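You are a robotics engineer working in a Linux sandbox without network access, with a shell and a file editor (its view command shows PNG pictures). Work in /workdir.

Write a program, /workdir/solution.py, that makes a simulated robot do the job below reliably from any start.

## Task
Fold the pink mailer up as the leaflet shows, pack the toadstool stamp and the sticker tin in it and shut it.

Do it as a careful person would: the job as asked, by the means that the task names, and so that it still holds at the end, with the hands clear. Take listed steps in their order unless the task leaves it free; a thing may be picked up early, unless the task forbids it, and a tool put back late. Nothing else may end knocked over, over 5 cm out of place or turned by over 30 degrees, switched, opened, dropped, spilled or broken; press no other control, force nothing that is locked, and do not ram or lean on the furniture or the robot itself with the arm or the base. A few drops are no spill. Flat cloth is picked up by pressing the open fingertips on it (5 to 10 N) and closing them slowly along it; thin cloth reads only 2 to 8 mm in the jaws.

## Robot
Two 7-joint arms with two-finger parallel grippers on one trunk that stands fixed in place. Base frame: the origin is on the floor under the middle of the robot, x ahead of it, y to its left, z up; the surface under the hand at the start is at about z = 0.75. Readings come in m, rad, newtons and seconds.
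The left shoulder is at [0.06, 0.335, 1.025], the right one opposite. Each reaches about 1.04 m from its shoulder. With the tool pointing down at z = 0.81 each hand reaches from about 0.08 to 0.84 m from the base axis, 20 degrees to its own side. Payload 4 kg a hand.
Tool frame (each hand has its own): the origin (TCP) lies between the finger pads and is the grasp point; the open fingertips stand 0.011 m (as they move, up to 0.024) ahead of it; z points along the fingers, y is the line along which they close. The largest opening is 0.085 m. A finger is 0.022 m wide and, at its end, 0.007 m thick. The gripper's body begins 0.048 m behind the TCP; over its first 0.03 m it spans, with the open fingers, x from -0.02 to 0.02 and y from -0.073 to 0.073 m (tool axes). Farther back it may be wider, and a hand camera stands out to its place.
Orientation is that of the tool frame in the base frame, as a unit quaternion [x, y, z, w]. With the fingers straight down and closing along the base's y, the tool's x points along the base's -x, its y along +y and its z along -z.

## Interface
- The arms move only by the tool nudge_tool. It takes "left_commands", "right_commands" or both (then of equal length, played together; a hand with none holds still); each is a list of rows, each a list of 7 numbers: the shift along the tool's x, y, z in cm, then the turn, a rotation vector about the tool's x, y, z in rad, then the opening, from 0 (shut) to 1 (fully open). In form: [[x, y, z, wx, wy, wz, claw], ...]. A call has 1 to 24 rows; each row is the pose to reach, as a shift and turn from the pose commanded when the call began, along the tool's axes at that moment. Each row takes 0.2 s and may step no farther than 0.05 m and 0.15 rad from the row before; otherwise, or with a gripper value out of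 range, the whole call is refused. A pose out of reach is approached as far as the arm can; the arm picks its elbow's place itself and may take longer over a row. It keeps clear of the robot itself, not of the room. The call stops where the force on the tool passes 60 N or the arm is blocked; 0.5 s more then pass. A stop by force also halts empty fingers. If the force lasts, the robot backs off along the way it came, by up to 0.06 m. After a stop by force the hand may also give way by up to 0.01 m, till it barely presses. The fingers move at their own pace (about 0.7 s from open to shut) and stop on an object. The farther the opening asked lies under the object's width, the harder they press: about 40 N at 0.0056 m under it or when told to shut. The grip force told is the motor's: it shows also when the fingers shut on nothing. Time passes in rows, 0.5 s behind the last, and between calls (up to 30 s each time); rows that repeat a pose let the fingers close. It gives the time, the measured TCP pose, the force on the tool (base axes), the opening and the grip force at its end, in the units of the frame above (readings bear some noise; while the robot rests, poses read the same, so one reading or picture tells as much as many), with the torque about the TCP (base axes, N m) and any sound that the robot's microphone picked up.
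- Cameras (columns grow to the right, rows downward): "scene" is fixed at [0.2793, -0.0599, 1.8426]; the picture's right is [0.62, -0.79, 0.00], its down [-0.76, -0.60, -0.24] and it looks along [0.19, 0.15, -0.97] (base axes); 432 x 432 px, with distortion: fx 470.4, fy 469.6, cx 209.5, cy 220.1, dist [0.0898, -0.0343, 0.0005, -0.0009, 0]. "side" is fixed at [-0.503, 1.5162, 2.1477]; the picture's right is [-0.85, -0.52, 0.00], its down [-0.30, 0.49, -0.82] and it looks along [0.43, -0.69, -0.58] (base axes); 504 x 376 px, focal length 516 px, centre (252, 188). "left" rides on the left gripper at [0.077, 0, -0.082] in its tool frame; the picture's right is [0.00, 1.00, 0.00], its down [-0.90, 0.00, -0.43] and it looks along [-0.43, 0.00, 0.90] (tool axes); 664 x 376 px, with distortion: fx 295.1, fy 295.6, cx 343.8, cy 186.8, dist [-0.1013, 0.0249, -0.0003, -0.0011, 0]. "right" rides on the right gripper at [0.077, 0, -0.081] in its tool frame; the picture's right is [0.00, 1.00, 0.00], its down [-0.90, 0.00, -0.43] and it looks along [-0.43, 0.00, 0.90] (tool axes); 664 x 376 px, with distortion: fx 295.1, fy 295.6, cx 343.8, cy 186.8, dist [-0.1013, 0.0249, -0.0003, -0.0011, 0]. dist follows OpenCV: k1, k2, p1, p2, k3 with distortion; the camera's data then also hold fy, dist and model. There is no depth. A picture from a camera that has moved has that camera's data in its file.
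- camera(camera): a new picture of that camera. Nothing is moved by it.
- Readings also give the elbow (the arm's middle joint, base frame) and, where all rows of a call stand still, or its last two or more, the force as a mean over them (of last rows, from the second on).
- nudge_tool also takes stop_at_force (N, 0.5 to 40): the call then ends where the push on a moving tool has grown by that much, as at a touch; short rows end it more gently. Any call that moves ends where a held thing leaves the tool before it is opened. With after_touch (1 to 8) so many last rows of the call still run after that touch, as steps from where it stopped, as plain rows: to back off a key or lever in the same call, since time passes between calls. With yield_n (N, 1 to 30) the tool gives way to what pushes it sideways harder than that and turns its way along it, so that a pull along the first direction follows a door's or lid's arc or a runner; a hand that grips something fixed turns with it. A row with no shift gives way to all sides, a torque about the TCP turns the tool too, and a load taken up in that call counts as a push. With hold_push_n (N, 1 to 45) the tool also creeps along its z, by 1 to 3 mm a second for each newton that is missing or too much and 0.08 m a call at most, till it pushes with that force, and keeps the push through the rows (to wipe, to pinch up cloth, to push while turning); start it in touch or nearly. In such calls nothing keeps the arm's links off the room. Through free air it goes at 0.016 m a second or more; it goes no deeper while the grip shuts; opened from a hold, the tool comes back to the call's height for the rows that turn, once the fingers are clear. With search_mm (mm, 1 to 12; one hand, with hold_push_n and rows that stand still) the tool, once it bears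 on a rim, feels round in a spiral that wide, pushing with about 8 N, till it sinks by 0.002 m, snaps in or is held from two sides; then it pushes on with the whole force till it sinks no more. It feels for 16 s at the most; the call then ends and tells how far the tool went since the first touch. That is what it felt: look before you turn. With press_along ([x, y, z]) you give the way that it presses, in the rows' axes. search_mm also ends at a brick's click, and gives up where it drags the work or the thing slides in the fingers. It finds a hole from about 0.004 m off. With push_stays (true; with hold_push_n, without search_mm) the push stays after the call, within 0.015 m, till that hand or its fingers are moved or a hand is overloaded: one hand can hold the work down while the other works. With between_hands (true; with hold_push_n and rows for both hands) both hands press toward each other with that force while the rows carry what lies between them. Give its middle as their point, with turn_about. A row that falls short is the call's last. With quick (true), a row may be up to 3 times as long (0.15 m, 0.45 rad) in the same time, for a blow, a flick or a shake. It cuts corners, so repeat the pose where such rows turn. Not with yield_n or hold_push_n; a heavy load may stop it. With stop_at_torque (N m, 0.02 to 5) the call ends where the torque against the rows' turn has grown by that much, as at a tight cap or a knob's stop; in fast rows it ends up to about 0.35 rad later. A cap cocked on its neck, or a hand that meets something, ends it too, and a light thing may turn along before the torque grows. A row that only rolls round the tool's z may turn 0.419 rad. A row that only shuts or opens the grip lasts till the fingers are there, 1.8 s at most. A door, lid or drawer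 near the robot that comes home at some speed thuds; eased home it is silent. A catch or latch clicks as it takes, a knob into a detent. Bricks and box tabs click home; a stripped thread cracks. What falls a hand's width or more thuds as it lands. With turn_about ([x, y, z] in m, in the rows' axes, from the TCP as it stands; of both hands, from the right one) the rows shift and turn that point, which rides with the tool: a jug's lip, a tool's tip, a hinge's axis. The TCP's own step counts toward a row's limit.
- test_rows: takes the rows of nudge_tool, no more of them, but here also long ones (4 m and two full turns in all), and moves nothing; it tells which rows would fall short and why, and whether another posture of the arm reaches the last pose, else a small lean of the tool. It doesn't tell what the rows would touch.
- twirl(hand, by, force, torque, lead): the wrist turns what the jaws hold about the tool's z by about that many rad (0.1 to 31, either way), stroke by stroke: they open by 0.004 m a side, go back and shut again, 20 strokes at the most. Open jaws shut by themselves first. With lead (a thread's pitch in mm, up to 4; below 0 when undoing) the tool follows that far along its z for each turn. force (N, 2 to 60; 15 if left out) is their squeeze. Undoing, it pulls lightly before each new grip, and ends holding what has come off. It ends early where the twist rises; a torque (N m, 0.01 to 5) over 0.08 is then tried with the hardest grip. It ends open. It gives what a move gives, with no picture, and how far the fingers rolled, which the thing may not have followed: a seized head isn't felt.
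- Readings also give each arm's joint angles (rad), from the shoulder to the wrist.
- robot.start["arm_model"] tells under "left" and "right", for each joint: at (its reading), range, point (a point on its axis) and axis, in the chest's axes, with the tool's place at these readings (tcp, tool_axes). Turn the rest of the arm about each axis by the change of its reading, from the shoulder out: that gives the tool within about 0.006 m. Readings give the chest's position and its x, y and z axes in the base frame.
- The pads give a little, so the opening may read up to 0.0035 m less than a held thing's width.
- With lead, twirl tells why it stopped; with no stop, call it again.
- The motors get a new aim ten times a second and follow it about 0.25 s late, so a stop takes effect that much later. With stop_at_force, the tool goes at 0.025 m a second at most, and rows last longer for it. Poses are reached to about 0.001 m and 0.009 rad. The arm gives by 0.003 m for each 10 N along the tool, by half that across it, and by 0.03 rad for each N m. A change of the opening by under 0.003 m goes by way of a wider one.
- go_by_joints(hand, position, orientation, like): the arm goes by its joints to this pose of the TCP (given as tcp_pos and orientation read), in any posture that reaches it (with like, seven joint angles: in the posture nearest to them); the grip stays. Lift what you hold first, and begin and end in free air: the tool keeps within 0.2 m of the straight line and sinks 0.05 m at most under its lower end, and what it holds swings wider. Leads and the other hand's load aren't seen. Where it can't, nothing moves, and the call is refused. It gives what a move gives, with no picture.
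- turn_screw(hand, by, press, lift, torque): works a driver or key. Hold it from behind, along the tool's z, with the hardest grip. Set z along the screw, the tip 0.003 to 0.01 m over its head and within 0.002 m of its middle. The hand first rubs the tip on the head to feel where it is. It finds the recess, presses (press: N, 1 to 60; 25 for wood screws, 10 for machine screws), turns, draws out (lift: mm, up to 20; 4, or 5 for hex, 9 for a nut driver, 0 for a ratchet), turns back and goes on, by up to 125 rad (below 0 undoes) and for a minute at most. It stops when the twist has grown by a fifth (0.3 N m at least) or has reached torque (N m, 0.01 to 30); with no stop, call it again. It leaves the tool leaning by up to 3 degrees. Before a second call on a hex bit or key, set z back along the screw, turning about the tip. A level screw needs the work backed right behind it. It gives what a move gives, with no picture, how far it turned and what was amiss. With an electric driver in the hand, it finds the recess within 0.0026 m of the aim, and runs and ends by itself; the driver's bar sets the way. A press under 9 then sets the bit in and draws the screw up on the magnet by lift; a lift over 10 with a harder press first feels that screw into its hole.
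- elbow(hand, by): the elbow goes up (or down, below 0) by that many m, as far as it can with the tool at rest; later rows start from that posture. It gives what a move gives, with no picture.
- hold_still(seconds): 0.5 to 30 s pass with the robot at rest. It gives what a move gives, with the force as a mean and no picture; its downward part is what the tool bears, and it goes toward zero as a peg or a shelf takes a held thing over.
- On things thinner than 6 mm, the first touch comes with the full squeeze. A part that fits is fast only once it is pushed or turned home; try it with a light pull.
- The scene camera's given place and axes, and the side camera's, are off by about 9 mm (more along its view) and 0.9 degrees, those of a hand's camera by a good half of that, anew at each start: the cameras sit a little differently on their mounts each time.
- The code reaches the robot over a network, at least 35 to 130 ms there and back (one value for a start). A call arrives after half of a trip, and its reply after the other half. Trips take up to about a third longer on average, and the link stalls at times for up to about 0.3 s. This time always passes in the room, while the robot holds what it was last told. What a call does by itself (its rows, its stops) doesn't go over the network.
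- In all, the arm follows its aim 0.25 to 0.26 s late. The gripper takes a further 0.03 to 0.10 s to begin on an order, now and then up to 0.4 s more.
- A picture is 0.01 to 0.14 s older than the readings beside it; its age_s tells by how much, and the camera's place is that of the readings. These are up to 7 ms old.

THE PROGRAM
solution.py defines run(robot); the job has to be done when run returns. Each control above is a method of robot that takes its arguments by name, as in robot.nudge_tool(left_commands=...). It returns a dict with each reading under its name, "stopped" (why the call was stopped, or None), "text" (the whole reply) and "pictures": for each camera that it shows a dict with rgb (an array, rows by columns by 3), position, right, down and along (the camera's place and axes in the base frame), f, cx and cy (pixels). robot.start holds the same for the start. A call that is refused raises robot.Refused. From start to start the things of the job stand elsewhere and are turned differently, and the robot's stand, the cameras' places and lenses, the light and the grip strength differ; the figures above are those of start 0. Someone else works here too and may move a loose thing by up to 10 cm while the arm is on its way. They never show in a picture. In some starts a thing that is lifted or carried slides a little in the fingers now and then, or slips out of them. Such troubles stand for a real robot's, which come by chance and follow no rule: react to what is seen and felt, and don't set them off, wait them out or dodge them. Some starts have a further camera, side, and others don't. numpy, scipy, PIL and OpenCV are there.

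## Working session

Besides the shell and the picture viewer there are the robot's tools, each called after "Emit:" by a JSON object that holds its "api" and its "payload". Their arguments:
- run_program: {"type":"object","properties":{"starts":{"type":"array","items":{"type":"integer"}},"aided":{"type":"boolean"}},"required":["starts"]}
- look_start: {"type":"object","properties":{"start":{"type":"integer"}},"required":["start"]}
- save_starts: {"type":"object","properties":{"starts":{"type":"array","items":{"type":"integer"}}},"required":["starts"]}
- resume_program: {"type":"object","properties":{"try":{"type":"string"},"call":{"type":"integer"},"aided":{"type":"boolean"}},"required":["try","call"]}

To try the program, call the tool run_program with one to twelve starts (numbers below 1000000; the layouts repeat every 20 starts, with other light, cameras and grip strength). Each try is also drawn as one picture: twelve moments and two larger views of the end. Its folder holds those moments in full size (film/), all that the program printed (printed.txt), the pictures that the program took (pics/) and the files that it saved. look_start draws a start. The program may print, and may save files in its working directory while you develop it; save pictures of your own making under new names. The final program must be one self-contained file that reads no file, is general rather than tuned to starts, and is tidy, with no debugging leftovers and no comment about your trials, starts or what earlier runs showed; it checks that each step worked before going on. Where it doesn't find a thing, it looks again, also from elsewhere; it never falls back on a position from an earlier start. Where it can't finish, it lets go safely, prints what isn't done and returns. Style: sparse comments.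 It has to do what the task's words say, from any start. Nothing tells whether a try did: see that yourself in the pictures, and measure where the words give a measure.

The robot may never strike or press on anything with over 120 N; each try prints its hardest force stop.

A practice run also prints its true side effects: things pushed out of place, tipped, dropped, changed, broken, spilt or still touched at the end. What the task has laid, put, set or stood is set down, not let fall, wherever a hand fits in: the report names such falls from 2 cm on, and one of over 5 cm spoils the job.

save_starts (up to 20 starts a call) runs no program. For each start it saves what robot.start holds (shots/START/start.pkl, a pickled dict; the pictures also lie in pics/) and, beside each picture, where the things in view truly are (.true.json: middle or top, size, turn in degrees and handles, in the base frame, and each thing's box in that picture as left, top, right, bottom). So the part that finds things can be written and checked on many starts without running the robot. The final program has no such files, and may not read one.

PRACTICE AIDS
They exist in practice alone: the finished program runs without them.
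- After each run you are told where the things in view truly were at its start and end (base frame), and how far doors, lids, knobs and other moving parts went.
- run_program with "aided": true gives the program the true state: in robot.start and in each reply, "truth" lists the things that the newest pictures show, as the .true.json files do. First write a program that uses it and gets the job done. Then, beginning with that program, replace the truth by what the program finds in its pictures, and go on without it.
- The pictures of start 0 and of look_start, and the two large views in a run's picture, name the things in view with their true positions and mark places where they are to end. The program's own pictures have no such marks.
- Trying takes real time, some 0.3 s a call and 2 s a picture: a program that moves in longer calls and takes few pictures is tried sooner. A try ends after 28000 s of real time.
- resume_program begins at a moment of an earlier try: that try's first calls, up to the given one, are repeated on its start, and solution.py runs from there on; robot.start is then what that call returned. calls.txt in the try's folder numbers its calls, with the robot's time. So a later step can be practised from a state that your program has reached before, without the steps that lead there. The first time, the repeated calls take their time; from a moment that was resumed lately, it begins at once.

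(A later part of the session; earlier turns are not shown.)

Emit:
{"api": "run_program", "payload": {"starts": [100,101,102,103,104,105,106,107,108,109,110,111], "aided": true}}

```text
start 100: the program ran to its end; ended at 817 s after 430 calls; force stops 0; side effects: none; picture: runs/054_start100/film.png
truly, at the start (base frame, m): pink mailer middle [0.506, -0.005, 0.751], turned -128.0 degrees; toadstool stamp middle [0.492, 0.349, 0.759], turned -169.0 degrees; pink mailer inside top [0.509, -0.007, 0.753], turned -128.0 degrees; sticker tin middle [0.42, -0.338, 0.758], turned -7.0 degrees; pink mailer right back ear middle [0.503, -0.14, 0.751], turned to 0.0 degrees (shut 90.0, open 0.0); pink mailer right lid wing middle [0.575, -0.184, 0.751], turned to 0.0 degrees (shut 90.0, open 0.0); pink mailer left front ear middle [0.508, 0.131, 0.751], turned to -0.0 degrees (shut 90.0, open 0.0); pink mailer right outer wall middle [0.433, -0.098, 0.751], turned to -0.0 degrees (shut 90.0, open 0.0); pink mailer right wall top middle [0.413, -0.123, 0.751], turned to 0.0 degrees (shut 90.0, open 0.0); pink mailer right inner wall middle [0.393, -0.149, 0.751], turned to 0.0 degrees (shut 90.0, open 0.0); pink mailer back wall middle [0.571, -0.056, 0.751], turned to -0.0 degrees (shut 90.0, open 0.0); pink mailer lid middle [0.635, -0.106, 0.751], turned to -0.0 degrees (shut 90.0, open 0.0); pink mailer left inner wall middle [0.618, 0.14, 0.751], turned to 0.0 degrees (shut 90.0, open 0.0); pink mailer left wall top middle [0.598, 0.114, 0.751], turned to 0.0 degrees (shut 90.0, open 0.0); pink mailer left outer wall middle [0.578, 0.088, 0.751], turned to -0.0 degrees (shut 90.0, open 0.0); pink mailer tuck flap middle [0.696, -0.154,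 0.751], turned to -0.0 degrees (shut 90.0, open 0.0)
truly, at the end (base frame, m): pink mailer middle [0.529, 0.074, 0.751], turned -85.0 degrees; toadstool stamp middle [0.527, 0.12, 0.762], turned 6.0 degrees; pink mailer inside top [0.533, 0.075, 0.753], turned -85.0 degrees; sticker tin middle [0.529, 0.058, 0.761], turned 58.0 degrees; pink mailer right wall top middle [0.536, -0.011, 0.811], turned to 88.0 degrees (shut 90.0, open 0.0); pink mailer left wall top middle [0.522, 0.159, 0.811], turned to 88.1 degrees (shut 90.0, open 0.0); pink mailer right outer wall middle [0.537, -0.014, 0.781], turned to 89.5 degrees (shut 90.0, open 0.0); pink mailer right lid wing middle [0.537, -0.002, 0.787], turned to 90.8 degrees (shut 90.0, open 0.0); pink mailer left outer wall middle [0.522, 0.162, 0.781], turned to 89.5 degrees (shut 90.0, open 0.0); pink mailer right inner wall middle [0.536, -0.007, 0.782], turned to 91.3 degrees (shut 90.0, open 0.0); pink mailer right front ear middle [0.505, -0.013, 0.781], turned to 89.4 degrees (shut 90.0, open 0.0); pink mailer left back ear middle [0.552, 0.161, 0.779], turned to 89.5 degrees (shut 90.0, open 0.0); pink mailer left lid wing middle [0.524, 0.151, 0.787], turned to 90.7 degrees (shut 90.0, open 0.0); pink mailer right back ear middle [0.566, -0.008, 0.779], turned to 89.5 degrees (shut 90.0, open 0.0); pink mailer left inner wall middle [0.523, 0.155, 0.782], turned to 91.2 degrees (shut 90.0, open 0.0); pink mailer left front ear middle [0.491, 0.156, 0.781], turned to 89.4 degrees (shut 90.0, open 0.0)
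truly, parts that move: pink mailer right back ear turns from 90 (shut) to 0 (open) degrees: 0 at the start, -31 to 166.3 on the way, 89.5 at the end; pink mailer right lid wing turns from 90 (shut) to 0 (open) degrees: 0 at the start, 0 to 172 on the way, 90.8 at the end; pink mailer left front ear turns from 90 (shut) to 0 (open) degrees: -0 at the start, -37.9 to 172 on the way, 89.4 at the end; pink mailer right outer wall turns from 90 (shut) to 0 (open) degrees: -0 at the start, -0 to 90.4 on the way, 89.5 at the end; pink mailer right wall top turns from 90 (shut) to 0 (open) degrees: 0 at the start, -0.8 to 99.2 on the way, 88 at the end; pink mailer right inner wall turns from 90 (shut) to 0 (open) degrees: 0 at the start, 0 to 108.3 on the way, 91.3 at the end; pink mailer back wall turns from 90 (shut) to 0 (open) degrees: -0 at the start, -0 to 150.1 on the way, 90.9 at the end; pink mailer lid turns from 90 (shut) to 0 (open) degrees: -0 at the start, -6.2 to 91 on the way, 91 at the end
[25] trouble when trying to move the toadstool stamp out of the way: stopped in row 3 (left hand): the held thing left the tool; the commanded pose is now the measured one
[430] The mailer is folded, packed and shut.
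END 529,74 5 t0 bw=91 fw=87 lbe=90 lfe=89 liw=91 llw=91 low=90 lwt=88 l=91 rbe=90 rfe=89 riw=91 rlw=91 row=90 rwt=88 tf=88

start 101: the program ran to its end; ended at 813 s after 437 calls; force stops 0; side effects: none; picture: runs/054_start101/film.png
truly, at the start (base frame, m): pink mailer middle [0.539, 0.055, 0.751], turned 163.0 degrees; toadstool stamp middle [0.472, 0.282, 0.759], turned 106.0 degrees; pink mailer inside top [0.537, 0.051, 0.753], turned 163.0 degrees; sticker tin middle [0.496, -0.25, 0.758], turned 150.0 degrees; pink mailer tuck flap middle [0.467, -0.177, 0.751], turned to -0.0 degrees (shut 90.0, open 0.0); pink mailer lid middle [0.49, -0.103, 0.751], turned to -0.0 degrees (shut 90.0, open 0.0); pink mailer left lid wing middle [0.584, -0.132, 0.751], turned to 0.0 degrees (shut 90.0, open 0.0); pink mailer back wall middle [0.514, -0.025, 0.751], turned to -0.0 degrees (shut 90.0, open 0.0); pink mailer right front ear middle [0.459, 0.165, 0.751], turned to -0.0 degrees (shut 90.0, open 0.0); pink mailer right lid wing middle [0.396, -0.074, 0.751], turned to 0.0 degrees (shut 90.0, open 0.0); pink mailer left back ear middle [0.618, -0.055, 0.751], turned to 0.0 degrees (shut 90.0, open 0.0); pink mailer front wall middle [0.563, 0.134, 0.751], turned to 0.0 degrees (shut 90.0, open 0.0); pink mailer right outer wall middle [0.426, 0.089, 0.751], turned to -0.0 degrees (shut 90.0, open 0.0); pink mailer right back ear middle [0.411, 0.009, 0.751], turned to 0.0 degrees (shut 90.0, open 0.0); pink mailer right wall top middle [0.394, 0.099, 0.751], turned to 0.0 degrees (shut 90.0, open 0.0); pink mailer right inner wall middle [0.364, 0.109, 0.751], turned to 0.0 degrees (shut 90.0, open 0.0)
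truly, at the end (base frame, m): pink mailer middle [0.529, 0.072, 0.751], turned -83.0 degrees; toadstool stamp middle [0.53, 0.117, 0.762], turned 5.0 degrees; pink mailer inside top [0.533, 0.072, 0.753], turned -83.0 degrees; sticker tin middle [0.532, 0.052, 0.761], turned -145.0 degrees; pink mailer right wall top middle [0.54, -0.013, 0.81], turned to 90.7 degrees (shut 90.0, open 0.0); pink mailer left wall top middle [0.519, 0.156, 0.811], turned to 89.8 degrees (shut 90.0, open 0.0); pink mailer right outer wall middle [0.54, -0.016, 0.781], turned to 89.5 degrees (shut 90.0, open 0.0); pink mailer right lid wing middle [0.539, -0.005, 0.789], turned to 89.4 degrees (shut 90.0, open 0.0); pink mailer left outer wall middle [0.518, 0.16, 0.781], turned to 89.5 degrees (shut 90.0, open 0.0); pink mailer right front ear middle [0.508, -0.017, 0.781], turned to 89.4 degrees (shut 90.0, open 0.0); pink mailer left lid wing middle [0.52, 0.148, 0.789], turned to 90.6 degrees (shut 90.0, open 0.0); pink mailer left back ear middle [0.548, 0.16, 0.779], turned to 89.5 degrees (shut 90.0, open 0.0); pink mailer right inner wall middle [0.539, -0.009, 0.781], turned to 88.6 degrees (shut 90.0, open 0.0); pink mailer left inner wall middle [0.519, 0.153, 0.782], turned to 89.5 degrees (shut 90.0, open 0.0); pink mailer right back ear middle [0.569, -0.009, 0.779], turned to 89.5 degrees (shut 90.0, open 0.0); pink mailer left front ear middle [0.488, 0.152, 0.781], turned to 89.4 degrees (shut 90.0, open 0.0)
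truly, parts that move: pink mailer tuck flap turns from 90 (shut) to 0 (open) degrees: -0 at the start, -0 to 106.1 on the way, 90.3 at the end; pink mailer lid turns from 90 (shut) to 0 (open) degrees: -0 at the start, -6.6 to 89.1 on the way, 89.1 at the end; pink mailer left lid wing turns from 90 (shut) to 0 (open) degrees: 0 at the start, 0 to 172 on the way, 90.6 at the end; pink mailer back wall turns from 90 (shut) to 0 (open) degrees: -0 at the start, -0 to 151.2 on the way, 91.3 at the end; pink mailer right front ear turns from 90 (shut) to 0 (open) degrees: -0 at the start, -36.3 to 170.9 on the way, 89.4 at the end; pink mailer right lid wing turns from 90 (shut) to 0 (open) degrees: 0 at the start, 0 to 172 on the way, 89.4 at the end; pink mailer left back ear turns from 90 (shut) to 0 (open) degrees: 0 at the start, -34.5 to 167.3 on the way, 89.5 at the end; pink mailer front wall turns from 90 (shut) to 0 (open) degrees: 0 at the start, 0 to 151.9 on the way, 87 at the end
[341] trouble when trying to pack the tin: the sticker tin is not in the fingers
[437] The mailer is folded, packed and shut.
END 529,72 7 t0 bw=91 fw=87 lbe=90 lfe=89 liw=90 llw=91 low=90 lwt=90 l=89 rbe=90 rfe=89 riw=89 rlw=89 row=90 rwt=91 tf=90

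start 102: the program ran to its end; ended at 836 s after 452 calls; force stops 0; side effects: none; picture: runs/054_start102/film.png
truly, at the start (base frame, m): pink mailer middle [0.409, 0.038, 0.751], turned -93.0 degrees; toadstool stamp middle [0.341, 0.289, 0.759], turned -164.0 degrees; pink mailer inside top [0.413, 0.038, 0.753], turned -93.0 degrees; sticker tin middle [0.55, -0.229, 0.758], turned -116.0 degrees; pink mailer right back ear middle [0.485, -0.074, 0.751], turned to 0.0 degrees (shut 90.0, open 0.0); pink mailer right lid wing middle [0.568, -0.068, 0.751], turned to 0.0 degrees (shut 90.0, open 0.0); pink mailer right wall top middle [0.401, -0.112, 0.751], turned to 0.0 degrees (shut 90.0, open 0.0); pink mailer right inner wall middle [0.399, -0.145, 0.751], turned to 0.0 degrees (shut 90.0, open 0.0); pink mailer right outer wall middle [0.403, -0.08, 0.751], turned to -0.0 degrees (shut 90.0, open 0.0); pink mailer lid middle [0.573, 0.03, 0.751], turned to -0.0 degrees (shut 90.0, open 0.0); pink mailer back wall middle [0.492, 0.034, 0.751], turned to -0.0 degrees (shut 90.0, open 0.0); pink mailer tuck flap middle [0.65, 0.026, 0.751], turned to -0.0 degrees (shut 90.0, open 0.0); pink mailer right front ear middle [0.322, -0.066, 0.751], turned to -0.0 degrees (shut 90.0, open 0.0); pink mailer left inner wall middle [0.418, 0.221, 0.751], turned to 0.0 degrees (shut 90.0, open 0.0); mailer leaflet middle [0.821, -0.048, 0.883], turned -98.0 degrees; pink mailer left wall top middle [0.416, 0.189, 0.751], turned to 0.0 degrees (shut 90.0, open 0.0)
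truly, at the end (base frame, m): pink mailer middle [0.531, 0.07, 0.751], turned -86.0 degrees; toadstool stamp middle [0.526, 0.116, 0.762], turned 5.0 degrees; pink mailer inside top [0.535, 0.07, 0.753], turned -86.0 degrees; sticker tin middle [0.531, 0.052, 0.761], turned -52.0 degrees; pink mailer right wall top middle [0.536, -0.015, 0.811], turned to 86.5 degrees (shut 90.0, open 0.0); pink mailer left wall top middle [0.525, 0.155, 0.811], turned to 89.2 degrees (shut 90.0, open 0.0); pink mailer right outer wall middle [0.537, -0.018, 0.781], turned to 89.5 degrees (shut 90.0, open 0.0); pink mailer right lid wing middle [0.536, -0.006, 0.787], turned to 90.6 degrees (shut 90.0, open 0.0); pink mailer left outer wall middle [0.524, 0.158, 0.781], turned to 89.5 degrees (shut 90.0, open 0.0); pink mailer right inner wall middle [0.536, -0.011, 0.782], turned to 92.8 degrees (shut 90.0, open 0.0); pink mailer left lid wing middle [0.526, 0.147, 0.787], turned to 90.5 degrees (shut 90.0, open 0.0); pink mailer right front ear middle [0.505, -0.017, 0.781], turned to 89.4 degrees (shut 90.0, open 0.0); pink mailer left back ear middle [0.554, 0.157, 0.779], turned to 89.5 degrees (shut 90.0, open 0.0); pink mailer right back ear middle [0.566, -0.013, 0.779], turned to 89.5 degrees (shut 90.0, open 0.0); pink mailer left inner wall middle [0.525, 0.151, 0.782], turned to 90.1 degrees (shut 90.0, open 0.0); pink mailer left front ear middle [0.493, 0.153, 0.781], turned to 89.4 degrees (shut 90.0, open 0.0)
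truly, parts that move: pink mailer right back ear turns from 90 (shut) to 0 (open) degrees: 0 at the start, -34.8 to 166.9 on the way, 89.5 at the end; pink mailer right lid wing turns from 90 (shut) to 0 (open) degrees: 0 at the start, 0 to 172 on the way, 90.6 at the end; pink mailer right wall top turns from 90 (shut) to 0 (open) degrees: 0 at the start, -0.8 to 99.2 on the way, 86.5 at the end; pink mailer right inner wall turns from 90 (shut) to 0 (open) degrees: 0 at the start, 0 to 110.2 on the way, 92.8 at the end; pink mailer right outer wall turns from 90 (shut) to 0 (open) degrees: -0 at the start, -0 to 90.4 on the way, 89.5 at the end; pink mailer lid turns from 90 (shut) to 0 (open) degrees: -0 at the start, -6.7 to 90.7 on the way, 90.7 at the end; pink mailer back wall turns from 90 (shut) to 0 (open) degrees: -0 at the start, -0 to 151.2 on the way, 91.3 at the end; pink mailer tuck flap turns from 90 (shut) to 0 (open) degrees: -0 at the start, -0 to 104.6 on the way, 88.8 at the end
[452] The mailer is folded, packed and shut.
END 531,70 4 t0 bw=91 fw=88 lbe=90 lfe=89 liw=90 llw=90 low=90 lwt=89 l=91 rbe=90 rfe=89 riw=93 rlw=91 row=90 rwt=86 tf=89

start 103: the program ran to its end; ended at 800 s after 436 calls; force stops 0; side effects: none; picture: runs/054_start103/film.png
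truly, at the start (base frame, m): pink mailer middle [0.386, -0.08, 0.751], turned -66.0 degrees; toadstool stamp middle [0.431, 0.216, 0.759], turned 71.0 degrees; pink mailer inside top [0.389, -0.078, 0.753], turned -66.0 degrees; sticker tin middle [0.538, -0.335, 0.758], turned -167.0 degrees; pink mailer right inner wall middle [0.461, -0.247, 0.751], turned to 0.0 degrees (shut 90.0, open 0.0); pink mailer left lid wing middle [0.496, 0.078, 0.751], turned to 0.0 degrees (shut 90.0, open 0.0); pink mailer left back ear middle [0.416, 0.053, 0.751], turned to 0.0 degrees (shut 90.0, open 0.0); pink mailer right wall top middle [0.448, -0.217, 0.751], turned to 0.0 degrees (shut 90.0, open 0.0); pink mailer left outer wall middle [0.337, 0.028, 0.751], turned to -0.0 degrees (shut 90.0, open 0.0); pink mailer lid middle [0.536, -0.012, 0.751], turned to -0.0 degrees (shut 90.0, open 0.0); pink mailer left wall top middle [0.324, 0.058, 0.751], turned to 0.0 degrees (shut 90.0, open 0.0); pink mailer back wall middle [0.462, -0.045, 0.751], turned to -0.0 degrees (shut 90.0, open 0.0); pink mailer left inner wall middle [0.311, 0.087, 0.751], turned to 0.0 degrees (shut 90.0, open 0.0); pink mailer right outer wall middle [0.434, -0.187, 0.751], turned to -0.0 degrees (shut 90.0, open 0.0); pink mailer tuck flap middle [0.607, 0.02, 0.751], turned to -0.0 degrees (shut 90.0, open 0.0); pink mailer right front ear middle [0.356, -0.212, 0.751], turned to -0.0 degrees (shut 90.0, open 0.0)
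truly, at the end (base frame, m): pink mailer middle [0.528, 0.071, 0.751], turned -84.0 degrees; toadstool stamp middle [0.522, 0.117, 0.762], turned 7.0 degrees; pink mailer inside top [0.532, 0.072, 0.753], turned -84.0 degrees; sticker tin middle [0.528, 0.054, 0.761], turned -95.0 degrees; pink mailer right wall top middle [0.536, -0.014, 0.811], turned to 90.2 degrees (shut 90.0, open 0.0); pink mailer left wall top middle [0.52, 0.156, 0.81], turned to 90.8 degrees (shut 90.0, open 0.0); pink mailer right outer wall middle [0.537, -0.017, 0.781], turned to 89.5 degrees (shut 90.0, open 0.0); pink mailer left outer wall middle [0.519, 0.159, 0.781], turned to 89.5 degrees (shut 90.0, open 0.0); pink mailer left back ear middle [0.55, 0.159, 0.78], turned to 89.5 degrees (shut 90.0, open 0.0); pink mailer left lid wing middle [0.523, 0.148, 0.788], turned to 90.7 degrees (shut 90.0, open 0.0); pink mailer right lid wing middle [0.538, -0.005, 0.788], turned to 90.2 degrees (shut 90.0, open 0.0); pink mailer right front ear middle [0.505, -0.017, 0.781], turned to 89.4 degrees (shut 90.0, open 0.0); pink mailer right inner wall middle [0.536, -0.01, 0.782], turned to 89.1 degrees (shut 90.0, open 0.0); pink mailer left inner wall middle [0.52, 0.152, 0.781], turned to 88.5 degrees (shut 90.0, open 0.0); pink mailer right back ear middle [0.566, -0.011, 0.78], turned to 89.5 degrees (shut 90.0, open 0.0); pink mailer left front ear middle [0.488, 0.153, 0.781], turned to 89.4 degrees (shut 90.0, open 0.0)
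truly, parts that move: pink mailer right inner wall turns from 90 (shut) to 0 (open) degrees: 0 at the start, 0 to 99 on the way, 89.1 at the end; pink mailer left lid wing turns from 90 (shut) to 0 (open) degrees: 0 at the start, 0 to 172 on the way, 90.7 at the end; pink mailer left back ear turns from 90 (shut) to 0 (open) degrees: 0 at the start, -35.6 to 163.8 on the way, 89.5 at the end; pink mailer right wall top turns from 90 (shut) to 0 (open) degrees: 0 at the start, -0.9 to 99 on the way, 90.2 at the end; pink mailer left outer wall turns from 90 (shut) to 0 (open) degrees: -0 at the start, -0.1 to 90.4 on the way, 89.5 at the end; pink mailer lid turns from 90 (shut) to 0 (open) degrees: -0 at the start, -6.4 to 92.1 on the way, 92.1 at the end; pink mailer left wall top turns from 90 (shut) to 0 (open) degrees: 0 at the start, -0.9 to 98.9 on the way, 90.8 at the end; pink mailer back wall turns from 90 (shut) to 0 (open) degrees: -0 at the start, -0 to 151.5 on the way, 89.5 at the end
[436] The mailer is folded, packed and shut.
END 528,71 6 t0 bw=90 fw=87 lbe=90 lfe=89 liw=88 llw=91 low=90 lwt=91 l=92 rbe=90 rfe=89 riw=89 rlw=90 row=90 rwt=90 tf=87

start 104: the program ran to its end; ended at 853 s after 441 calls; force stops 0; side effects: none; picture: runs/054_start104/film.png
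truly, at the start (base frame, m): pink mailer middle [0.438, 0.109, 0.751], turned -86.0 degrees; toadstool stamp middle [0.602, 0.379, 0.759], turned 171.0 degrees; pink mailer inside top [0.442, 0.11, 0.753], turned -86.0 degrees; sticker tin middle [0.493, -0.228, 0.758], turned 48.0 degrees; pink mailer right inner wall middle [0.449, -0.073, 0.751], turned to 0.0 degrees (shut 90.0, open 0.0); pink mailer right wall top middle [0.448, -0.041, 0.751], turned to 0.0 degrees (shut 90.0, open 0.0); pink mailer right back ear middle [0.526, 0.006, 0.751], turned to 0.0 degrees (shut 90.0, open 0.0); pink mailer right outer wall middle [0.445, -0.008, 0.751], turned to -0.0 degrees (shut 90.0, open 0.0); pink mailer right lid wing middle [0.609, 0.021, 0.751], turned to 0.0 degrees (shut 90.0, open 0.0); pink mailer right front ear middle [0.363, -0.004, 0.751], turned to -0.0 degrees (shut 90.0, open 0.0); pink mailer left inner wall middle [0.427, 0.292, 0.751], turned to 0.0 degrees (shut 90.0, open 0.0); pink mailer back wall middle [0.521, 0.115, 0.751], turned to -0.0 degrees (shut 90.0, open 0.0); pink mailer left wall top middle [0.429, 0.26, 0.751], turned to 0.0 degrees (shut 90.0, open 0.0); pink mailer left back ear middle [0.513, 0.223, 0.751], turned to 0.0 degrees (shut 90.0, open 0.0); pink mailer lid middle [0.602, 0.12, 0.751], turned to -0.0 degrees (shut 90.0, open 0.0); pink mailer left lid wing middle [0.597, 0.218, 0.751], turned to 0.0 degrees (shut 90.0, open 0.0)
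truly, at the end (base frame, m): pink mailer middle [0.529, 0.072, 0.751], turned -84.0 degrees; toadstool stamp middle [0.523, 0.118, 0.762], turned 7.0 degrees; pink mailer inside top [0.533, 0.073, 0.753], turned -84.0 degrees; sticker tin middle [0.528, 0.054, 0.761], turned 113.0 degrees; pink mailer right wall top middle [0.537, -0.013, 0.811], turned to 90.0 degrees (shut 90.0, open 0.0); pink mailer left wall top middle [0.521, 0.157, 0.81], turned to 90.5 degrees (shut 90.0, open 0.0); pink mailer right outer wall middle [0.538, -0.016, 0.781], turned to 89.5 degrees (shut 90.0, open 0.0); pink mailer right lid wing middle [0.537, -0.004, 0.788], turned to 90.9 degrees (shut 90.0, open 0.0); pink mailer left outer wall middle [0.52, 0.16, 0.781], turned to 89.5 degrees (shut 90.0, open 0.0); pink mailer left back ear middle [0.55, 0.16, 0.779], turned to 89.5 degrees (shut 90.0, open 0.0); pink mailer left lid wing middle [0.522, 0.148, 0.788], turned to 91.1 degrees (shut 90.0, open 0.0); pink mailer right front ear middle [0.507, -0.015, 0.78], turned to 89.4 degrees (shut 90.0, open 0.0); pink mailer right inner wall middle [0.537, -0.009, 0.782], turned to 89.3 degrees (shut 90.0, open 0.0); pink mailer left inner wall middle [0.521, 0.153, 0.781], turned to 88.8 degrees (shut 90.0, open 0.0); pink mailer right back ear middle [0.567, -0.01, 0.779], turned to 89.5 degrees (shut 90.0, open 0.0); pink mailer left front ear middle [0.49, 0.154, 0.78], turned to 89.4 degrees (shut 90.0, open 0.0)
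truly, parts that move: pink mailer right inner wall turns from 90 (shut) to 0 (open) degrees: 0 at the start, 0 to 98.8 on the way, 89.3 at the end; pink mailer right wall top turns from 90 (shut) to 0 (open) degrees: 0 at the start, -0.9 to 98.8 on the way, 90 at the end; pink mailer right back ear turns from 90 (shut) to 0 (open) degrees: 0 at the start, -33.4 to 166 on the way, 89.5 at the end; pink mailer right outer wall turns from 90 (shut) to 0 (open) degrees: -0 at the start, -0.1 to 90.4 on the way, 89.5 at the end; pink mailer right lid wing turns from 90 (shut) to 0 (open) degrees: 0 at the start, 0 to 172 on the way, 90.9 at the end; pink mailer right front ear turns from 90 (shut) to 0 (open) degrees: -0 at the start, -36.9 to 169.9 on the way, 89.4 at the end; pink mailer left inner wall turns from 90 (shut) to 0 (open) degrees: 0 at the start, 0 to 107.1 on the way, 88.8 at the end; pink mailer back wall turns from 90 (shut) to 0 (open) degrees: -0 at the start, -0 to 150.7 on the way, 91.3 at the end
[441] The mailer is folded, packed and shut.
END 529,72 6 t0 bw=91 fw=88 lbe=90 lfe=89 liw=89 llw=91 low=90 lwt=90 l=90 rbe=90 rfe=89 riw=89 rlw=91 row=90 rwt=90 tf=90

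start 105: the program ran to its end; ended at 785 s after 429 calls; force stops 0; side effects: none; picture: runs/054_start105/film.png
truly, at the start (base frame, m): pink mailer middle [0.426, -0.031, 0.751], turned -92.0 degrees; toadstool stamp middle [0.508, 0.376, 0.759], turned -102.0 degrees; pink mailer inside top [0.43, -0.031, 0.753], turned -92.0 degrees; sticker tin middle [0.428, -0.413, 0.758], turned -43.0 degrees; pink mailer right inner wall middle [0.419, -0.214, 0.751], turned to 0.0 degrees (shut 90.0, open 0.0); pink mailer right wall top middle [0.42, -0.182, 0.751], turned to 0.0 degrees (shut 90.0, open 0.0); pink mailer right back ear middle [0.503, -0.142, 0.751], turned to 0.0 degrees (shut 90.0, open 0.0); pink mailer right outer wall middle [0.421, -0.149, 0.751], turned to -0.0 degrees (shut 90.0, open 0.0); pink mailer right lid wing middle [0.587, -0.136, 0.751], turned to 0.0 degrees (shut 90.0, open 0.0); pink mailer right front ear middle [0.34, -0.136, 0.751], turned to -0.0 degrees (shut 90.0, open 0.0); pink mailer back wall middle [0.509, -0.034, 0.751], turned to -0.0 degrees (shut 90.0, open 0.0); pink mailer left wall top middle [0.432, 0.12, 0.751], turned to 0.0 degrees (shut 90.0, open 0.0); pink mailer left inner wall middle [0.433, 0.152, 0.751], turned to 0.0 degrees (shut 90.0, open 0.0); pink mailer left outer wall middle [0.431, 0.087, 0.751], turned to -0.0 degrees (shut 90.0, open 0.0); pink mailer lid middle [0.59, -0.037, 0.751], turned to -0.0 degrees (shut 90.0, open 0.0); pink mailer left back ear middle [0.512, 0.074, 0.751], turned to 0.0 degrees (shut 90.0, open 0.0)
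truly, at the end (base frame, m): pink mailer middle [0.525, 0.074, 0.751], turned -88.0 degrees; toadstool stamp middle [0.523, 0.12, 0.762], turned -177.0 degrees; pink mailer inside top [0.529, 0.074, 0.753], turned -88.0 degrees; sticker tin middle [0.525, 0.056, 0.761], turned 18.0 degrees; pink mailer right wall top middle [0.527, -0.011, 0.811], turned to 90.3 degrees (shut 90.0, open 0.0); pink mailer left wall top middle [0.522, 0.159, 0.811], turned to 87.8 degrees (shut 90.0, open 0.0); pink mailer right outer wall middle [0.528, -0.014, 0.781], turned to 89.5 degrees (shut 90.0, open 0.0); pink mailer right lid wing middle [0.528, -0.003, 0.787], turned to 90.5 degrees (shut 90.0, open 0.0); pink mailer left outer wall middle [0.522, 0.163, 0.781], turned to 89.5 degrees (shut 90.0, open 0.0); pink mailer right inner wall middle [0.527, -0.007, 0.781], turned to 89.0 degrees (shut 90.0, open 0.0); pink mailer left lid wing middle [0.523, 0.151, 0.787], turned to 90.8 degrees (shut 90.0, open 0.0); pink mailer right front ear middle [0.495, -0.012, 0.781], turned to 89.4 degrees (shut 90.0, open 0.0); pink mailer right back ear middle [0.557, -0.01, 0.779], turned to 89.5 degrees (shut 90.0, open 0.0); pink mailer left back ear middle [0.552, 0.16, 0.779], turned to 89.5 degrees (shut 90.0, open 0.0); pink mailer left inner wall middle [0.523, 0.155, 0.782], turned to 91.5 degrees (shut 90.0, open 0.0); pink mailer left front ear middle [0.49, 0.158, 0.781], turned to 89.4 degrees (shut 90.0, open 0.0)
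truly, parts that move: pink mailer right inner wall turns from 90 (shut) to 0 (open) degrees: 0 at the start, 0 to 108.3 on the way, 89 at the end; pink mailer right wall top turns from 90 (shut) to 0 (open) degrees: 0 at the start, -0.9 to 98.7 on the way, 90.3 at the end; pink mailer right back ear turns from 90 (shut) to 0 (open) degrees: 0 at the start, -37.1 to 165.1 on the way, 89.5 at the end; pink mailer right outer wall turns from 90 (shut) to 0 (open) degrees: -0 at the start, -0.1 to 90.4 on the way, 89.5 at the end; pink mailer right lid wing turns from 90 (shut) to 0 (open) degrees: 0 at the start, 0 to 172 on the way, 90.5 at the end; pink mailer right front ear turns from 90 (shut) to 0 (open) degrees: -0 at the start, -33.7 to 172 on the way, 89.4 at the end; pink mailer back wall turns from 90 (shut) to 0 (open) degrees: -0 at the start, -0 to 152 on the way, 91.3 at the end; pink mailer left wall top turns from 90 (shut) to 0 (open) degrees: 0 at the start, -0.9 to 98.4 on the way, 87.8 at the end
[429] The mailer is folded, packed and shut.
END 525,74 2 t0 bw=91 fw=86 lbe=90 lfe=89 liw=92 llw=91 low=90 lwt=88 l=91 rbe=90 rfe=89 riw=89 rlw=90 row=90 rwt=90 tf=88

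start 106: the program ran to its end; ended at 772 s after 427 calls; force stops 0; side effects: none; picture: runs/054_start106/film.png
truly, at the start (base frame, m): pink mailer middle [0.306, 0.036, 0.751], turned -76.0 degrees; toadstool stamp middle [0.496, 0.328, 0.759], turned 29.0 degrees; pink mailer inside top [0.31, 0.037, 0.753], turned -76.0 degrees; sticker tin middle [0.362, -0.452, 0.758], turned 68.0 degrees; pink mailer right inner wall middle [0.349, -0.142, 0.751], turned to 0.0 degrees (shut 90.0, open 0.0); pink mailer right back ear middle [0.411, -0.05, 0.751], turned to 0.0 degrees (shut 90.0, open 0.0); pink mailer right wall top middle [0.341, -0.11, 0.751], turned to 0.0 degrees (shut 90.0, open 0.0); pink mailer right lid wing middle [0.489, -0.021, 0.751], turned to 0.0 degrees (shut 90.0, open 0.0); pink mailer left lid wing middle [0.443, 0.171, 0.751], turned to 0.0 degrees (shut 90.0, open 0.0); pink mailer right outer wall middle [0.334, -0.078, 0.751], turned to -0.0 degrees (shut 90.0, open 0.0); pink mailer left back ear middle [0.36, 0.161, 0.751], turned to 0.0 degrees (shut 90.0, open 0.0); pink mailer lid middle [0.466, 0.075, 0.751], turned to -0.0 degrees (shut 90.0, open 0.0); pink mailer back wall middle [0.387, 0.056, 0.751], turned to -0.0 degrees (shut 90.0, open 0.0); pink mailer tuck flap middle [0.541, 0.093, 0.751], turned to -0.0 degrees (shut 90.0, open 0.0); pink mailer left outer wall middle [0.278, 0.151, 0.751], turned to -0.0 degrees (shut 90.0, open 0.0); pink mailer left wall top middle [0.27, 0.183, 0.751], turned to 0.0 degrees (shut 90.0, open 0.0)
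truly, at the end (base frame, m): pink mailer middle [0.522, 0.067, 0.751], turned -89.0 degrees; toadstool stamp middle [0.52, 0.115, 0.762], turned 2.0 degrees; pink mailer inside top [0.526, 0.067, 0.753], turned -89.0 degrees; sticker tin middle [0.521, 0.05, 0.761], turned 130.0 degrees; pink mailer right wall top middle [0.524, -0.018, 0.81], turned to 90.6 degrees (shut 90.0, open 0.0); pink mailer left wall top middle [0.52, 0.152, 0.811], turned to 87.1 degrees (shut 90.0, open 0.0); pink mailer right outer wall middle [0.524, -0.022, 0.781], turned to 89.5 degrees (shut 90.0, open 0.0); pink mailer left outer wall middle [0.52, 0.156, 0.781], turned to 89.5 degrees (shut 90.0, open 0.0); pink mailer right lid wing middle [0.524, -0.01, 0.788], turned to 90.5 degrees (shut 90.0, open 0.0); pink mailer left lid wing middle [0.521, 0.144, 0.788], turned to 90.7 degrees (shut 90.0, open 0.0); pink mailer right inner wall middle [0.524, -0.014, 0.781], turned to 88.7 degrees (shut 90.0, open 0.0); pink mailer left back ear middle [0.55, 0.153, 0.779], turned to 89.5 degrees (shut 90.0, open 0.0); pink mailer left inner wall middle [0.52, 0.148, 0.782], turned to 92.2 degrees (shut 90.0, open 0.0); pink mailer right back ear middle [0.554, -0.017, 0.779], turned to 89.5 degrees (shut 90.0, open 0.0); pink mailer right front ear middle [0.493, -0.019, 0.781], turned to 89.4 degrees (shut 90.0, open 0.0); pink mailer left front ear middle [0.488, 0.151, 0.781], turned to 89.4 degrees (shut 90.0, open 0.0)
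truly, parts that move: pink mailer right inner wall turns from 90 (shut) to 0 (open) degrees: 0 at the start, 0 to 109.6 on the way, 88.7 at the end; pink mailer right back ear turns from 90 (shut) to 0 (open) degrees: 0 at the start, -35 to 163.6 on the way, 89.5 at the end; pink mailer right wall top turns from 90 (shut) to 0 (open) degrees: 0 at the start, -0.8 to 99 on the way, 90.6 at the end; pink mailer right lid wing turns from 90 (shut) to 0 (open) degrees: 0 at the start, 0 to 172 on the way, 90.5 at the end; pink mailer left lid wing turns from 90 (shut) to 0 (open) degrees: 0 at the start, 0 to 172 on the way, 90.7 at the end; pink mailer right outer wall turns from 90 (shut) to 0 (open) degrees: -0 at the start, -0.1 to 90.4 on the way, 89.5 at the end; pink mailer left back ear turns from 90 (shut) to 0 (open) degrees: 0 at the start, -35 to 163.6 on the way, 89.5 at the end; pink mailer lid turns from 90 (shut) to 0 (open) degrees: -0 at the start, -6.2 to 90.2 on the way, 90.1 at the end
[427] The mailer is folded, packed and shut.
END 522,67 1 t0 bw=91 fw=86 lbe=90 lfe=89 liw=92 llw=91 low=90 lwt=87 l=90 rbe=90 rfe=89 riw=89 rlw=90 row=90 rwt=91 tf=89

start 107: the program ran to its end; ended at 825 s after 451 calls; force stops 0; side effects: none; picture: runs/054_start107/film.png
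truly, at the start (base frame, m): pink mailer middle [0.475, -0.044, 0.751], turned -135.0 degrees; toadstool stamp middle [0.542, 0.329, 0.759], turned -115.0 degrees; pink mailer inside top [0.478, -0.047, 0.753], turned -135.0 degrees; sticker tin middle [0.445, -0.306, 0.758], turned 140.0 degrees; pink mailer left front ear middle [0.494, 0.09, 0.751], turned to -0.0 degrees (shut 90.0, open 0.0); pink mailer left inner wall middle [0.604, 0.086, 0.751], turned to 0.0 degrees (shut 90.0, open 0.0); pink mailer left wall top middle [0.581, 0.063, 0.751], turned to 0.0 degrees (shut 90.0, open 0.0); pink mailer right back ear middle [0.457, -0.179, 0.751], turned to 0.0 degrees (shut 90.0, open 0.0); pink mailer left outer wall middle [0.558, 0.04, 0.751], turned to -0.0 degrees (shut 90.0, open 0.0); pink mailer right outer wall middle [0.392, -0.128, 0.751], turned to -0.0 degrees (shut 90.0, open 0.0); pink mailer right wall top middle [0.369, -0.151, 0.751], turned to 0.0 degrees (shut 90.0, open 0.0); pink mailer right inner wall middle [0.347, -0.174, 0.751], turned to 0.0 degrees (shut 90.0, open 0.0); pink mailer right lid wing middle [0.523, -0.23, 0.751], turned to 0.0 degrees (shut 90.0, open 0.0); pink mailer front wall middle [0.417, 0.014, 0.751], turned to 0.0 degrees (shut 90.0, open 0.0); pink mailer back wall middle [0.534, -0.103, 0.751], turned to -0.0 degrees (shut 90.0, open 0.0); pink mailer right front ear middle [0.341, -0.064, 0.751], turned to -0.0 degrees (shut 90.0, open 0.0)
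truly, at the end (base frame, m): pink mailer middle [0.519, 0.064, 0.751], turned -88.0 degrees; toadstool stamp middle [0.516, 0.114, 0.762], turned -177.0 degrees; pink mailer inside top [0.523, 0.065, 0.753], turned -88.0 degrees; sticker tin middle [0.516, 0.046, 0.761], turned -158.0 degrees; pink mailer left wall top middle [0.516, 0.15, 0.81], turned to 91.0 degrees (shut 90.0, open 0.0); pink mailer right wall top middle [0.522, -0.021, 0.811], turned to 88.4 degrees (shut 90.0, open 0.0); pink mailer left outer wall middle [0.516, 0.153, 0.781], turned to 89.5 degrees (shut 90.0, open 0.0); pink mailer left lid wing middle [0.517, 0.141, 0.788], turned to 90.4 degrees (shut 90.0, open 0.0); pink mailer right outer wall middle [0.523, -0.024, 0.781], turned to 89.5 degrees (shut 90.0, open 0.0); pink mailer left back ear middle [0.546, 0.151, 0.779], turned to 89.5 degrees (shut 90.0, open 0.0); pink mailer right lid wing middle [0.522, -0.012, 0.788], turned to 90.8 degrees (shut 90.0, open 0.0); pink mailer left inner wall middle [0.517, 0.146, 0.781], turned to 88.3 degrees (shut 90.0, open 0.0); pink mailer right inner wall middle [0.522, -0.017, 0.782], turned to 90.9 degrees (shut 90.0, open 0.0); pink mailer left front ear middle [0.484, 0.148, 0.782], turned to 89.6 degrees (shut 90.0, open 0.0); pink mailer right front ear middle [0.49, -0.022, 0.782], turned to 89.4 degrees (shut 90.0, open 0.0); pink mailer right back ear middle [0.552, -0.02, 0.779], turned to 89.5 degrees (shut 90.0, open 0.0)
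truly, parts that move: pink mailer left front ear turns from 90 (shut) to 0 (open) degrees: -0 at the start, -35.1 to 171.8 on the way, 89.6 at the end; pink mailer left inner wall turns from 90 (shut) to 0 (open) degrees: 0 at the start, 0 to 108.2 on the way, 88.3 at the end; pink mailer left wall top turns from 90 (shut) to 0 (open) degrees: 0 at the start, -0.9 to 99.1 on the way, 91 at the end; pink mailer right back ear turns from 90 (shut) to 0 (open) degrees: 0 at the start, -33.2 to 163.5 on the way, 89.5 at the end; pink mailer left outer wall turns from 90 (shut) to 0 (open) degrees: -0 at the start, -0.1 to 90.4 on the way, 89.5 at the end; pink mailer right outer wall turns from 90 (shut) to 0 (open) degrees: -0 at the start, -0 to 90.4 on the way, 89.5 at the end; pink mailer right wall top turns from 90 (shut) to 0 (open) degrees: 0 at the start, -0.9 to 99 on the way, 88.4 at the end; pink mailer right inner wall turns from 90 (shut) to 0 (open) degrees: 0 at the start, 0 to 107.2 on the way, 90.9 at the end
[451] The mailer is folded, packed and shut.
END 519,64 2 t0 bw=91 fw=85 lbe=90 lfe=90 liw=88 llw=90 low=90 lwt=91 l=90 rbe=90 rfe=89 riw=91 rlw=91 row=90 rwt=88 tf=89

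start 108: the program ran to its end; ended at 787 s after 439 calls; force stops 0; side effects: none; picture: runs/054_start108/film.png
truly, at the start (base frame, m): pink mailer middle [0.47, 0.014, 0.751], turned -59.0 degrees; toadstool stamp middle [0.463, 0.25, 0.759], turned -178.0 degrees; pink mailer inside top [0.473, 0.017, 0.753], turned -59.0 degrees; sticker tin middle [0.489, -0.268, 0.758], turned -115.0 degrees; pink mailer left back ear middle [0.484, 0.149, 0.751], turned to 0.0 degrees (shut 90.0, open 0.0); pink mailer left lid wing middle [0.561, 0.184, 0.751], turned to 0.0 degrees (shut 90.0, open 0.0); pink mailer left inner wall middle [0.376, 0.172, 0.751], turned to 0.0 degrees (shut 90.0, open 0.0); pink mailer left wall top middle [0.393, 0.144, 0.751], turned to 0.0 degrees (shut 90.0, open 0.0); pink mailer left outer wall middle [0.409, 0.116, 0.751], turned to -0.0 degrees (shut 90.0, open 0.0); pink mailer lid middle [0.611, 0.099, 0.751], turned to -0.0 degrees (shut 90.0, open 0.0); pink mailer right front ear middle [0.455, -0.12, 0.751], turned to -0.0 degrees (shut 90.0, open 0.0); pink mailer back wall middle [0.541, 0.057, 0.751], turned to -0.0 degrees (shut 90.0, open 0.0); pink mailer right inner wall middle [0.564, -0.143, 0.751], turned to 0.0 degrees (shut 90.0, open 0.0); pink mailer right wall top middle [0.547, -0.115, 0.751], turned to 0.0 degrees (shut 90.0, open 0.0); pink mailer tuck flap middle [0.678, 0.139, 0.751], turned to -0.0 degrees (shut 90.0, open 0.0); pink mailer right outer wall middle [0.53, -0.087, 0.751], turned to -0.0 degrees (shut 90.0, open 0.0)
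truly, at the end (base frame, m): pink mailer middle [0.522, 0.074, 0.751], turned -88.0 degrees; toadstool stamp middle [0.522, 0.121, 0.762], turned 4.0 degrees; pink mailer inside top [0.526, 0.074, 0.753], turned -88.0 degrees; sticker tin middle [0.521, 0.057, 0.761], turned -52.0 degrees; pink mailer right wall top middle [0.525, -0.011, 0.81], turned to 90.5 degrees (shut 90.0, open 0.0); pink mailer left wall top middle [0.519, 0.159, 0.811], turned to 89.6 degrees (shut 90.0, open 0.0); pink mailer right outer wall middle [0.526, -0.015, 0.781], turned to 89.5 degrees (shut 90.0, open 0.0); pink mailer right lid wing middle [0.526, -0.003, 0.787], turned to 90.7 degrees (shut 90.0, open 0.0); pink mailer left outer wall middle [0.519, 0.162, 0.781], turned to 89.5 degrees (shut 90.0, open 0.0); pink mailer right inner wall middle [0.525, -0.007, 0.781], turned to 88.8 degrees (shut 90.0, open 0.0); pink mailer right front ear middle [0.493, -0.012, 0.781], turned to 89.4 degrees (shut 90.0, open 0.0); pink mailer left lid wing middle [0.52, 0.151, 0.787], turned to 90.6 degrees (shut 90.0, open 0.0); pink mailer right back ear middle [0.555, -0.01, 0.779], turned to 89.5 degrees (shut 90.0, open 0.0); pink mailer left back ear middle [0.548, 0.16, 0.779], turned to 89.5 degrees (shut 90.0, open 0.0); pink mailer left inner wall middle [0.519, 0.155, 0.782], turned to 89.7 degrees (shut 90.0, open 0.0); pink mailer left front ear middle [0.487, 0.158, 0.781], turned to 89.6 degrees (shut 90.0, open 0.0)
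truly, parts that move: pink mailer left back ear turns from 90 (shut) to 0 (open) degrees: 0 at the start, -33.7 to 162.7 on the way, 89.5 at the end; pink mailer left lid wing turns from 90 (shut) to 0 (open) degrees: 0 at the start, 0 to 172 on the way, 90.6 at the end; pink mailer left inner wall turns from 90 (shut) to 0 (open) degrees: 0 at the start, 0 to 99.2 on the way, 89.7 at the end; pink mailer left wall top turns from 90 (shut) to 0 (open) degrees: 0 at the start, -0.8 to 98.8 on the way, 89.6 at the end; pink mailer left outer wall turns from 90 (shut) to 0 (open) degrees: -0 at the start, -0.1 to 90.4 on the way, 89.5 at the end; pink mailer lid turns from 90 (shut) to 0 (open) degrees: -0 at the start, -6.3 to 91.1 on the way, 91.1 at the end; pink mailer right front ear turns from 90 (shut) to 0 (open) degrees: -0 at the start, -35.2 to 170.4 on the way, 89.4 at the end; pink mailer back wall turns from 90 (shut) to 0 (open) degrees: -0 at the start, -0 to 151 on the way, 91.3 at the end
[439] The mailer is folded, packed and shut.
END 522,74 2 t0 bw=91 fw=86 lbe=90 lfe=90 liw=90 llw=91 low=90 lwt=90 l=91 rbe=90 rfe=89 riw=89 rlw=91 row=90 rwt=90 tf=88

start 109: the program ran to its end; ended at 782 s after 427 calls; force stops 0; side effects: none; picture: runs/054_start109/film.png
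truly, at the start (base frame, m): pink mailer middle [0.449, 0.018, 0.751], turned 3.0 degrees; toadstool stamp middle [0.37, 0.422, 0.759], turned 1.0 degrees; pink mailer inside top [0.449, 0.022, 0.753], turned 3.0 degrees; sticker tin middle [0.473, -0.186, 0.758], turned 130.0 degrees; pink mailer right front ear middle [0.561, -0.058, 0.751], turned to -0.0 degrees (shut 90.0, open 0.0); pink mailer front wall middle [0.453, -0.064, 0.751], turned to 0.0 degrees (shut 90.0, open 0.0); pink mailer right outer wall middle [0.567, 0.024, 0.751], turned to -0.0 degrees (shut 90.0, open 0.0); pink mailer left front ear middle [0.345, -0.068, 0.751], turned to -0.0 degrees (shut 90.0, open 0.0); pink mailer tuck flap middle [0.437, 0.26, 0.751], turned to -0.0 degrees (shut 90.0, open 0.0); pink mailer right wall top middle [0.6, 0.026, 0.751], turned to 0.0 degrees (shut 90.0, open 0.0); mailer leaflet middle [0.781, -0.045, 0.883], turned -101.0 degrees; pink mailer lid middle [0.441, 0.183, 0.751], turned to -0.0 degrees (shut 90.0, open 0.0); pink mailer right inner wall middle [0.632, 0.027, 0.751], turned to 0.0 degrees (shut 90.0, open 0.0); pink mailer right lid wing middle [0.539, 0.188, 0.751], turned to 0.0 degrees (shut 90.0, open 0.0); pink mailer left lid wing middle [0.343, 0.178, 0.751], turned to 0.0 degrees (shut 90.0, open 0.0); pink mailer left outer wall middle [0.331, 0.013, 0.751], turned to -0.0 degrees (shut 90.0, open 0.0)
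truly, at the end (base frame, m): pink mailer middle [0.526, 0.071, 0.751], turned -86.0 degrees; toadstool stamp middle [0.524, 0.116, 0.762], turned -175.0 degrees; pink mailer inside top [0.53, 0.071, 0.753], turned -86.0 degrees; sticker tin middle [0.525, 0.054, 0.761], turned -167.0 degrees; pink mailer right wall top middle [0.532, -0.014, 0.811], turned to 89.1 degrees (shut 90.0, open 0.0); pink mailer left wall top middle [0.521, 0.156, 0.811], turned to 87.8 degrees (shut 90.0, open 0.0); pink mailer right outer wall middle [0.532, -0.017, 0.781], turned to 89.5 degrees (shut 90.0, open 0.0); pink mailer left outer wall middle [0.52, 0.159, 0.781], turned to 89.5 degrees (shut 90.0, open 0.0); pink mailer right lid wing middle [0.532, -0.006, 0.787], turned to 90.7 degrees (shut 90.0, open 0.0); pink mailer left back ear middle [0.55, 0.158, 0.779], turned to 89.5 degrees (shut 90.0, open 0.0); pink mailer left lid wing middle [0.522, 0.148, 0.787], turned to 90.5 degrees (shut 90.0, open 0.0); pink mailer right inner wall middle [0.531, -0.01, 0.782], turned to 90.2 degrees (shut 90.0, open 0.0); pink mailer right front ear middle [0.5, -0.016, 0.781], turned to 89.4 degrees (shut 90.0, open 0.0); pink mailer left inner wall middle [0.521, 0.152, 0.782], turned to 91.5 degrees (shut 90.0, open 0.0); pink mailer right back ear middle [0.561, -0.012, 0.779], turned to 89.5 degrees (shut 90.0, open 0.0); pink mailer left front ear middle [0.489, 0.154, 0.781], turned to 89.4 degrees (shut 90.0, open 0.0)
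truly, parts that move: pink mailer right front ear turns from 90 (shut) to 0 (open) degrees: -0 at the start, -38.8 to 168.5 on the way, 89.4 at the end; pink mailer front wall turns from 90 (shut) to 0 (open) degrees: 0 at the start, 0 to 152.8 on the way, 87.7 at the end; pink mailer right outer wall turns from 90 (shut) to 0 (open) degrees: -0 at the start, -0.1 to 90.4 on the way, 89.5 at the end; pink mailer left front ear turns from 90 (shut) to 0 (open) degrees: -0 at the start, -38.8 to 171.6 on the way, 89.4 at the end; pink mailer tuck flap turns from 90 (shut) to 0 (open) degrees: -0 at the start, -0 to 108.4 on the way, 88.3 at the end; pink mailer right wall top turns from 90 (shut) to 0 (open) degrees: 0 at the start, -0.8 to 99.1 on the way, 89.1 at the end; pink mailer lid turns from 90 (shut) to 0 (open) degrees: -0 at the start, -6.4 to 91.3 on the way, 91.2 at the end; pink mailer right inner wall turns from 90 (shut) to 0 (open) degrees: 0 at the start, 0 to 106.6 on the way, 90.2 at the end
[427] The mailer is folded, packed and shut.
END 526,71 4 t0 bw=91 fw=88 lbe=90 lfe=89 liw=92 llw=90 low=90 lwt=88 l=91 rbe=90 rfe=89 riw=90 rlw=91 row=90 rwt=89 tf=88

start 110: the program ran to its end; ended at 727 s after 374 calls; force stops 0; side effects: none; picture: runs/054_start110/film.png
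truly, at the start (base frame, m): pink mailer middle [0.426, -0.073, 0.751], turned -62.0 degrees; toadstool stamp middle [0.423, 0.341, 0.759], turned -160.0 degrees; pink mailer inside top [0.43, -0.071, 0.753], turned -62.0 degrees; sticker tin middle [0.355, -0.299, 0.758], turned -161.0 degrees; pink mailer right inner wall middle [0.511, -0.235, 0.751], turned to 0.0 degrees (shut 90.0, open 0.0); pink mailer right wall top middle [0.496, -0.206, 0.751], turned to 0.0 degrees (shut 90.0, open 0.0); pink mailer right outer wall middle [0.481, -0.177, 0.751], turned to -0.0 degrees (shut 90.0, open 0.0); pink mailer right front ear middle [0.404, -0.207, 0.751], turned to -0.0 degrees (shut 90.0, open 0.0); pink mailer right back ear middle [0.549, -0.131, 0.751], turned to 0.0 degrees (shut 90.0, open 0.0); pink mailer left back ear middle [0.448, 0.061, 0.751], turned to 0.0 degrees (shut 90.0, open 0.0); pink mailer left lid wing middle [0.526, 0.091, 0.751], turned to 0.0 degrees (shut 90.0, open 0.0); pink mailer left inner wall middle [0.341, 0.089, 0.751], turned to 0.0 degrees (shut 90.0, open 0.0); pink mailer left wall top middle [0.356, 0.061, 0.751], turned to 0.0 degrees (shut 90.0, open 0.0); pink mailer left outer wall middle [0.371, 0.032, 0.751], turned to -0.0 degrees (shut 90.0, open 0.0); pink mailer right lid wing middle [0.618, -0.083, 0.751], turned to 0.0 degrees (shut 90.0, open 0.0); pink mailer back wall middle [0.5, -0.034, 0.751], turned to -0.0 degrees (shut 90.0, open 0.0)
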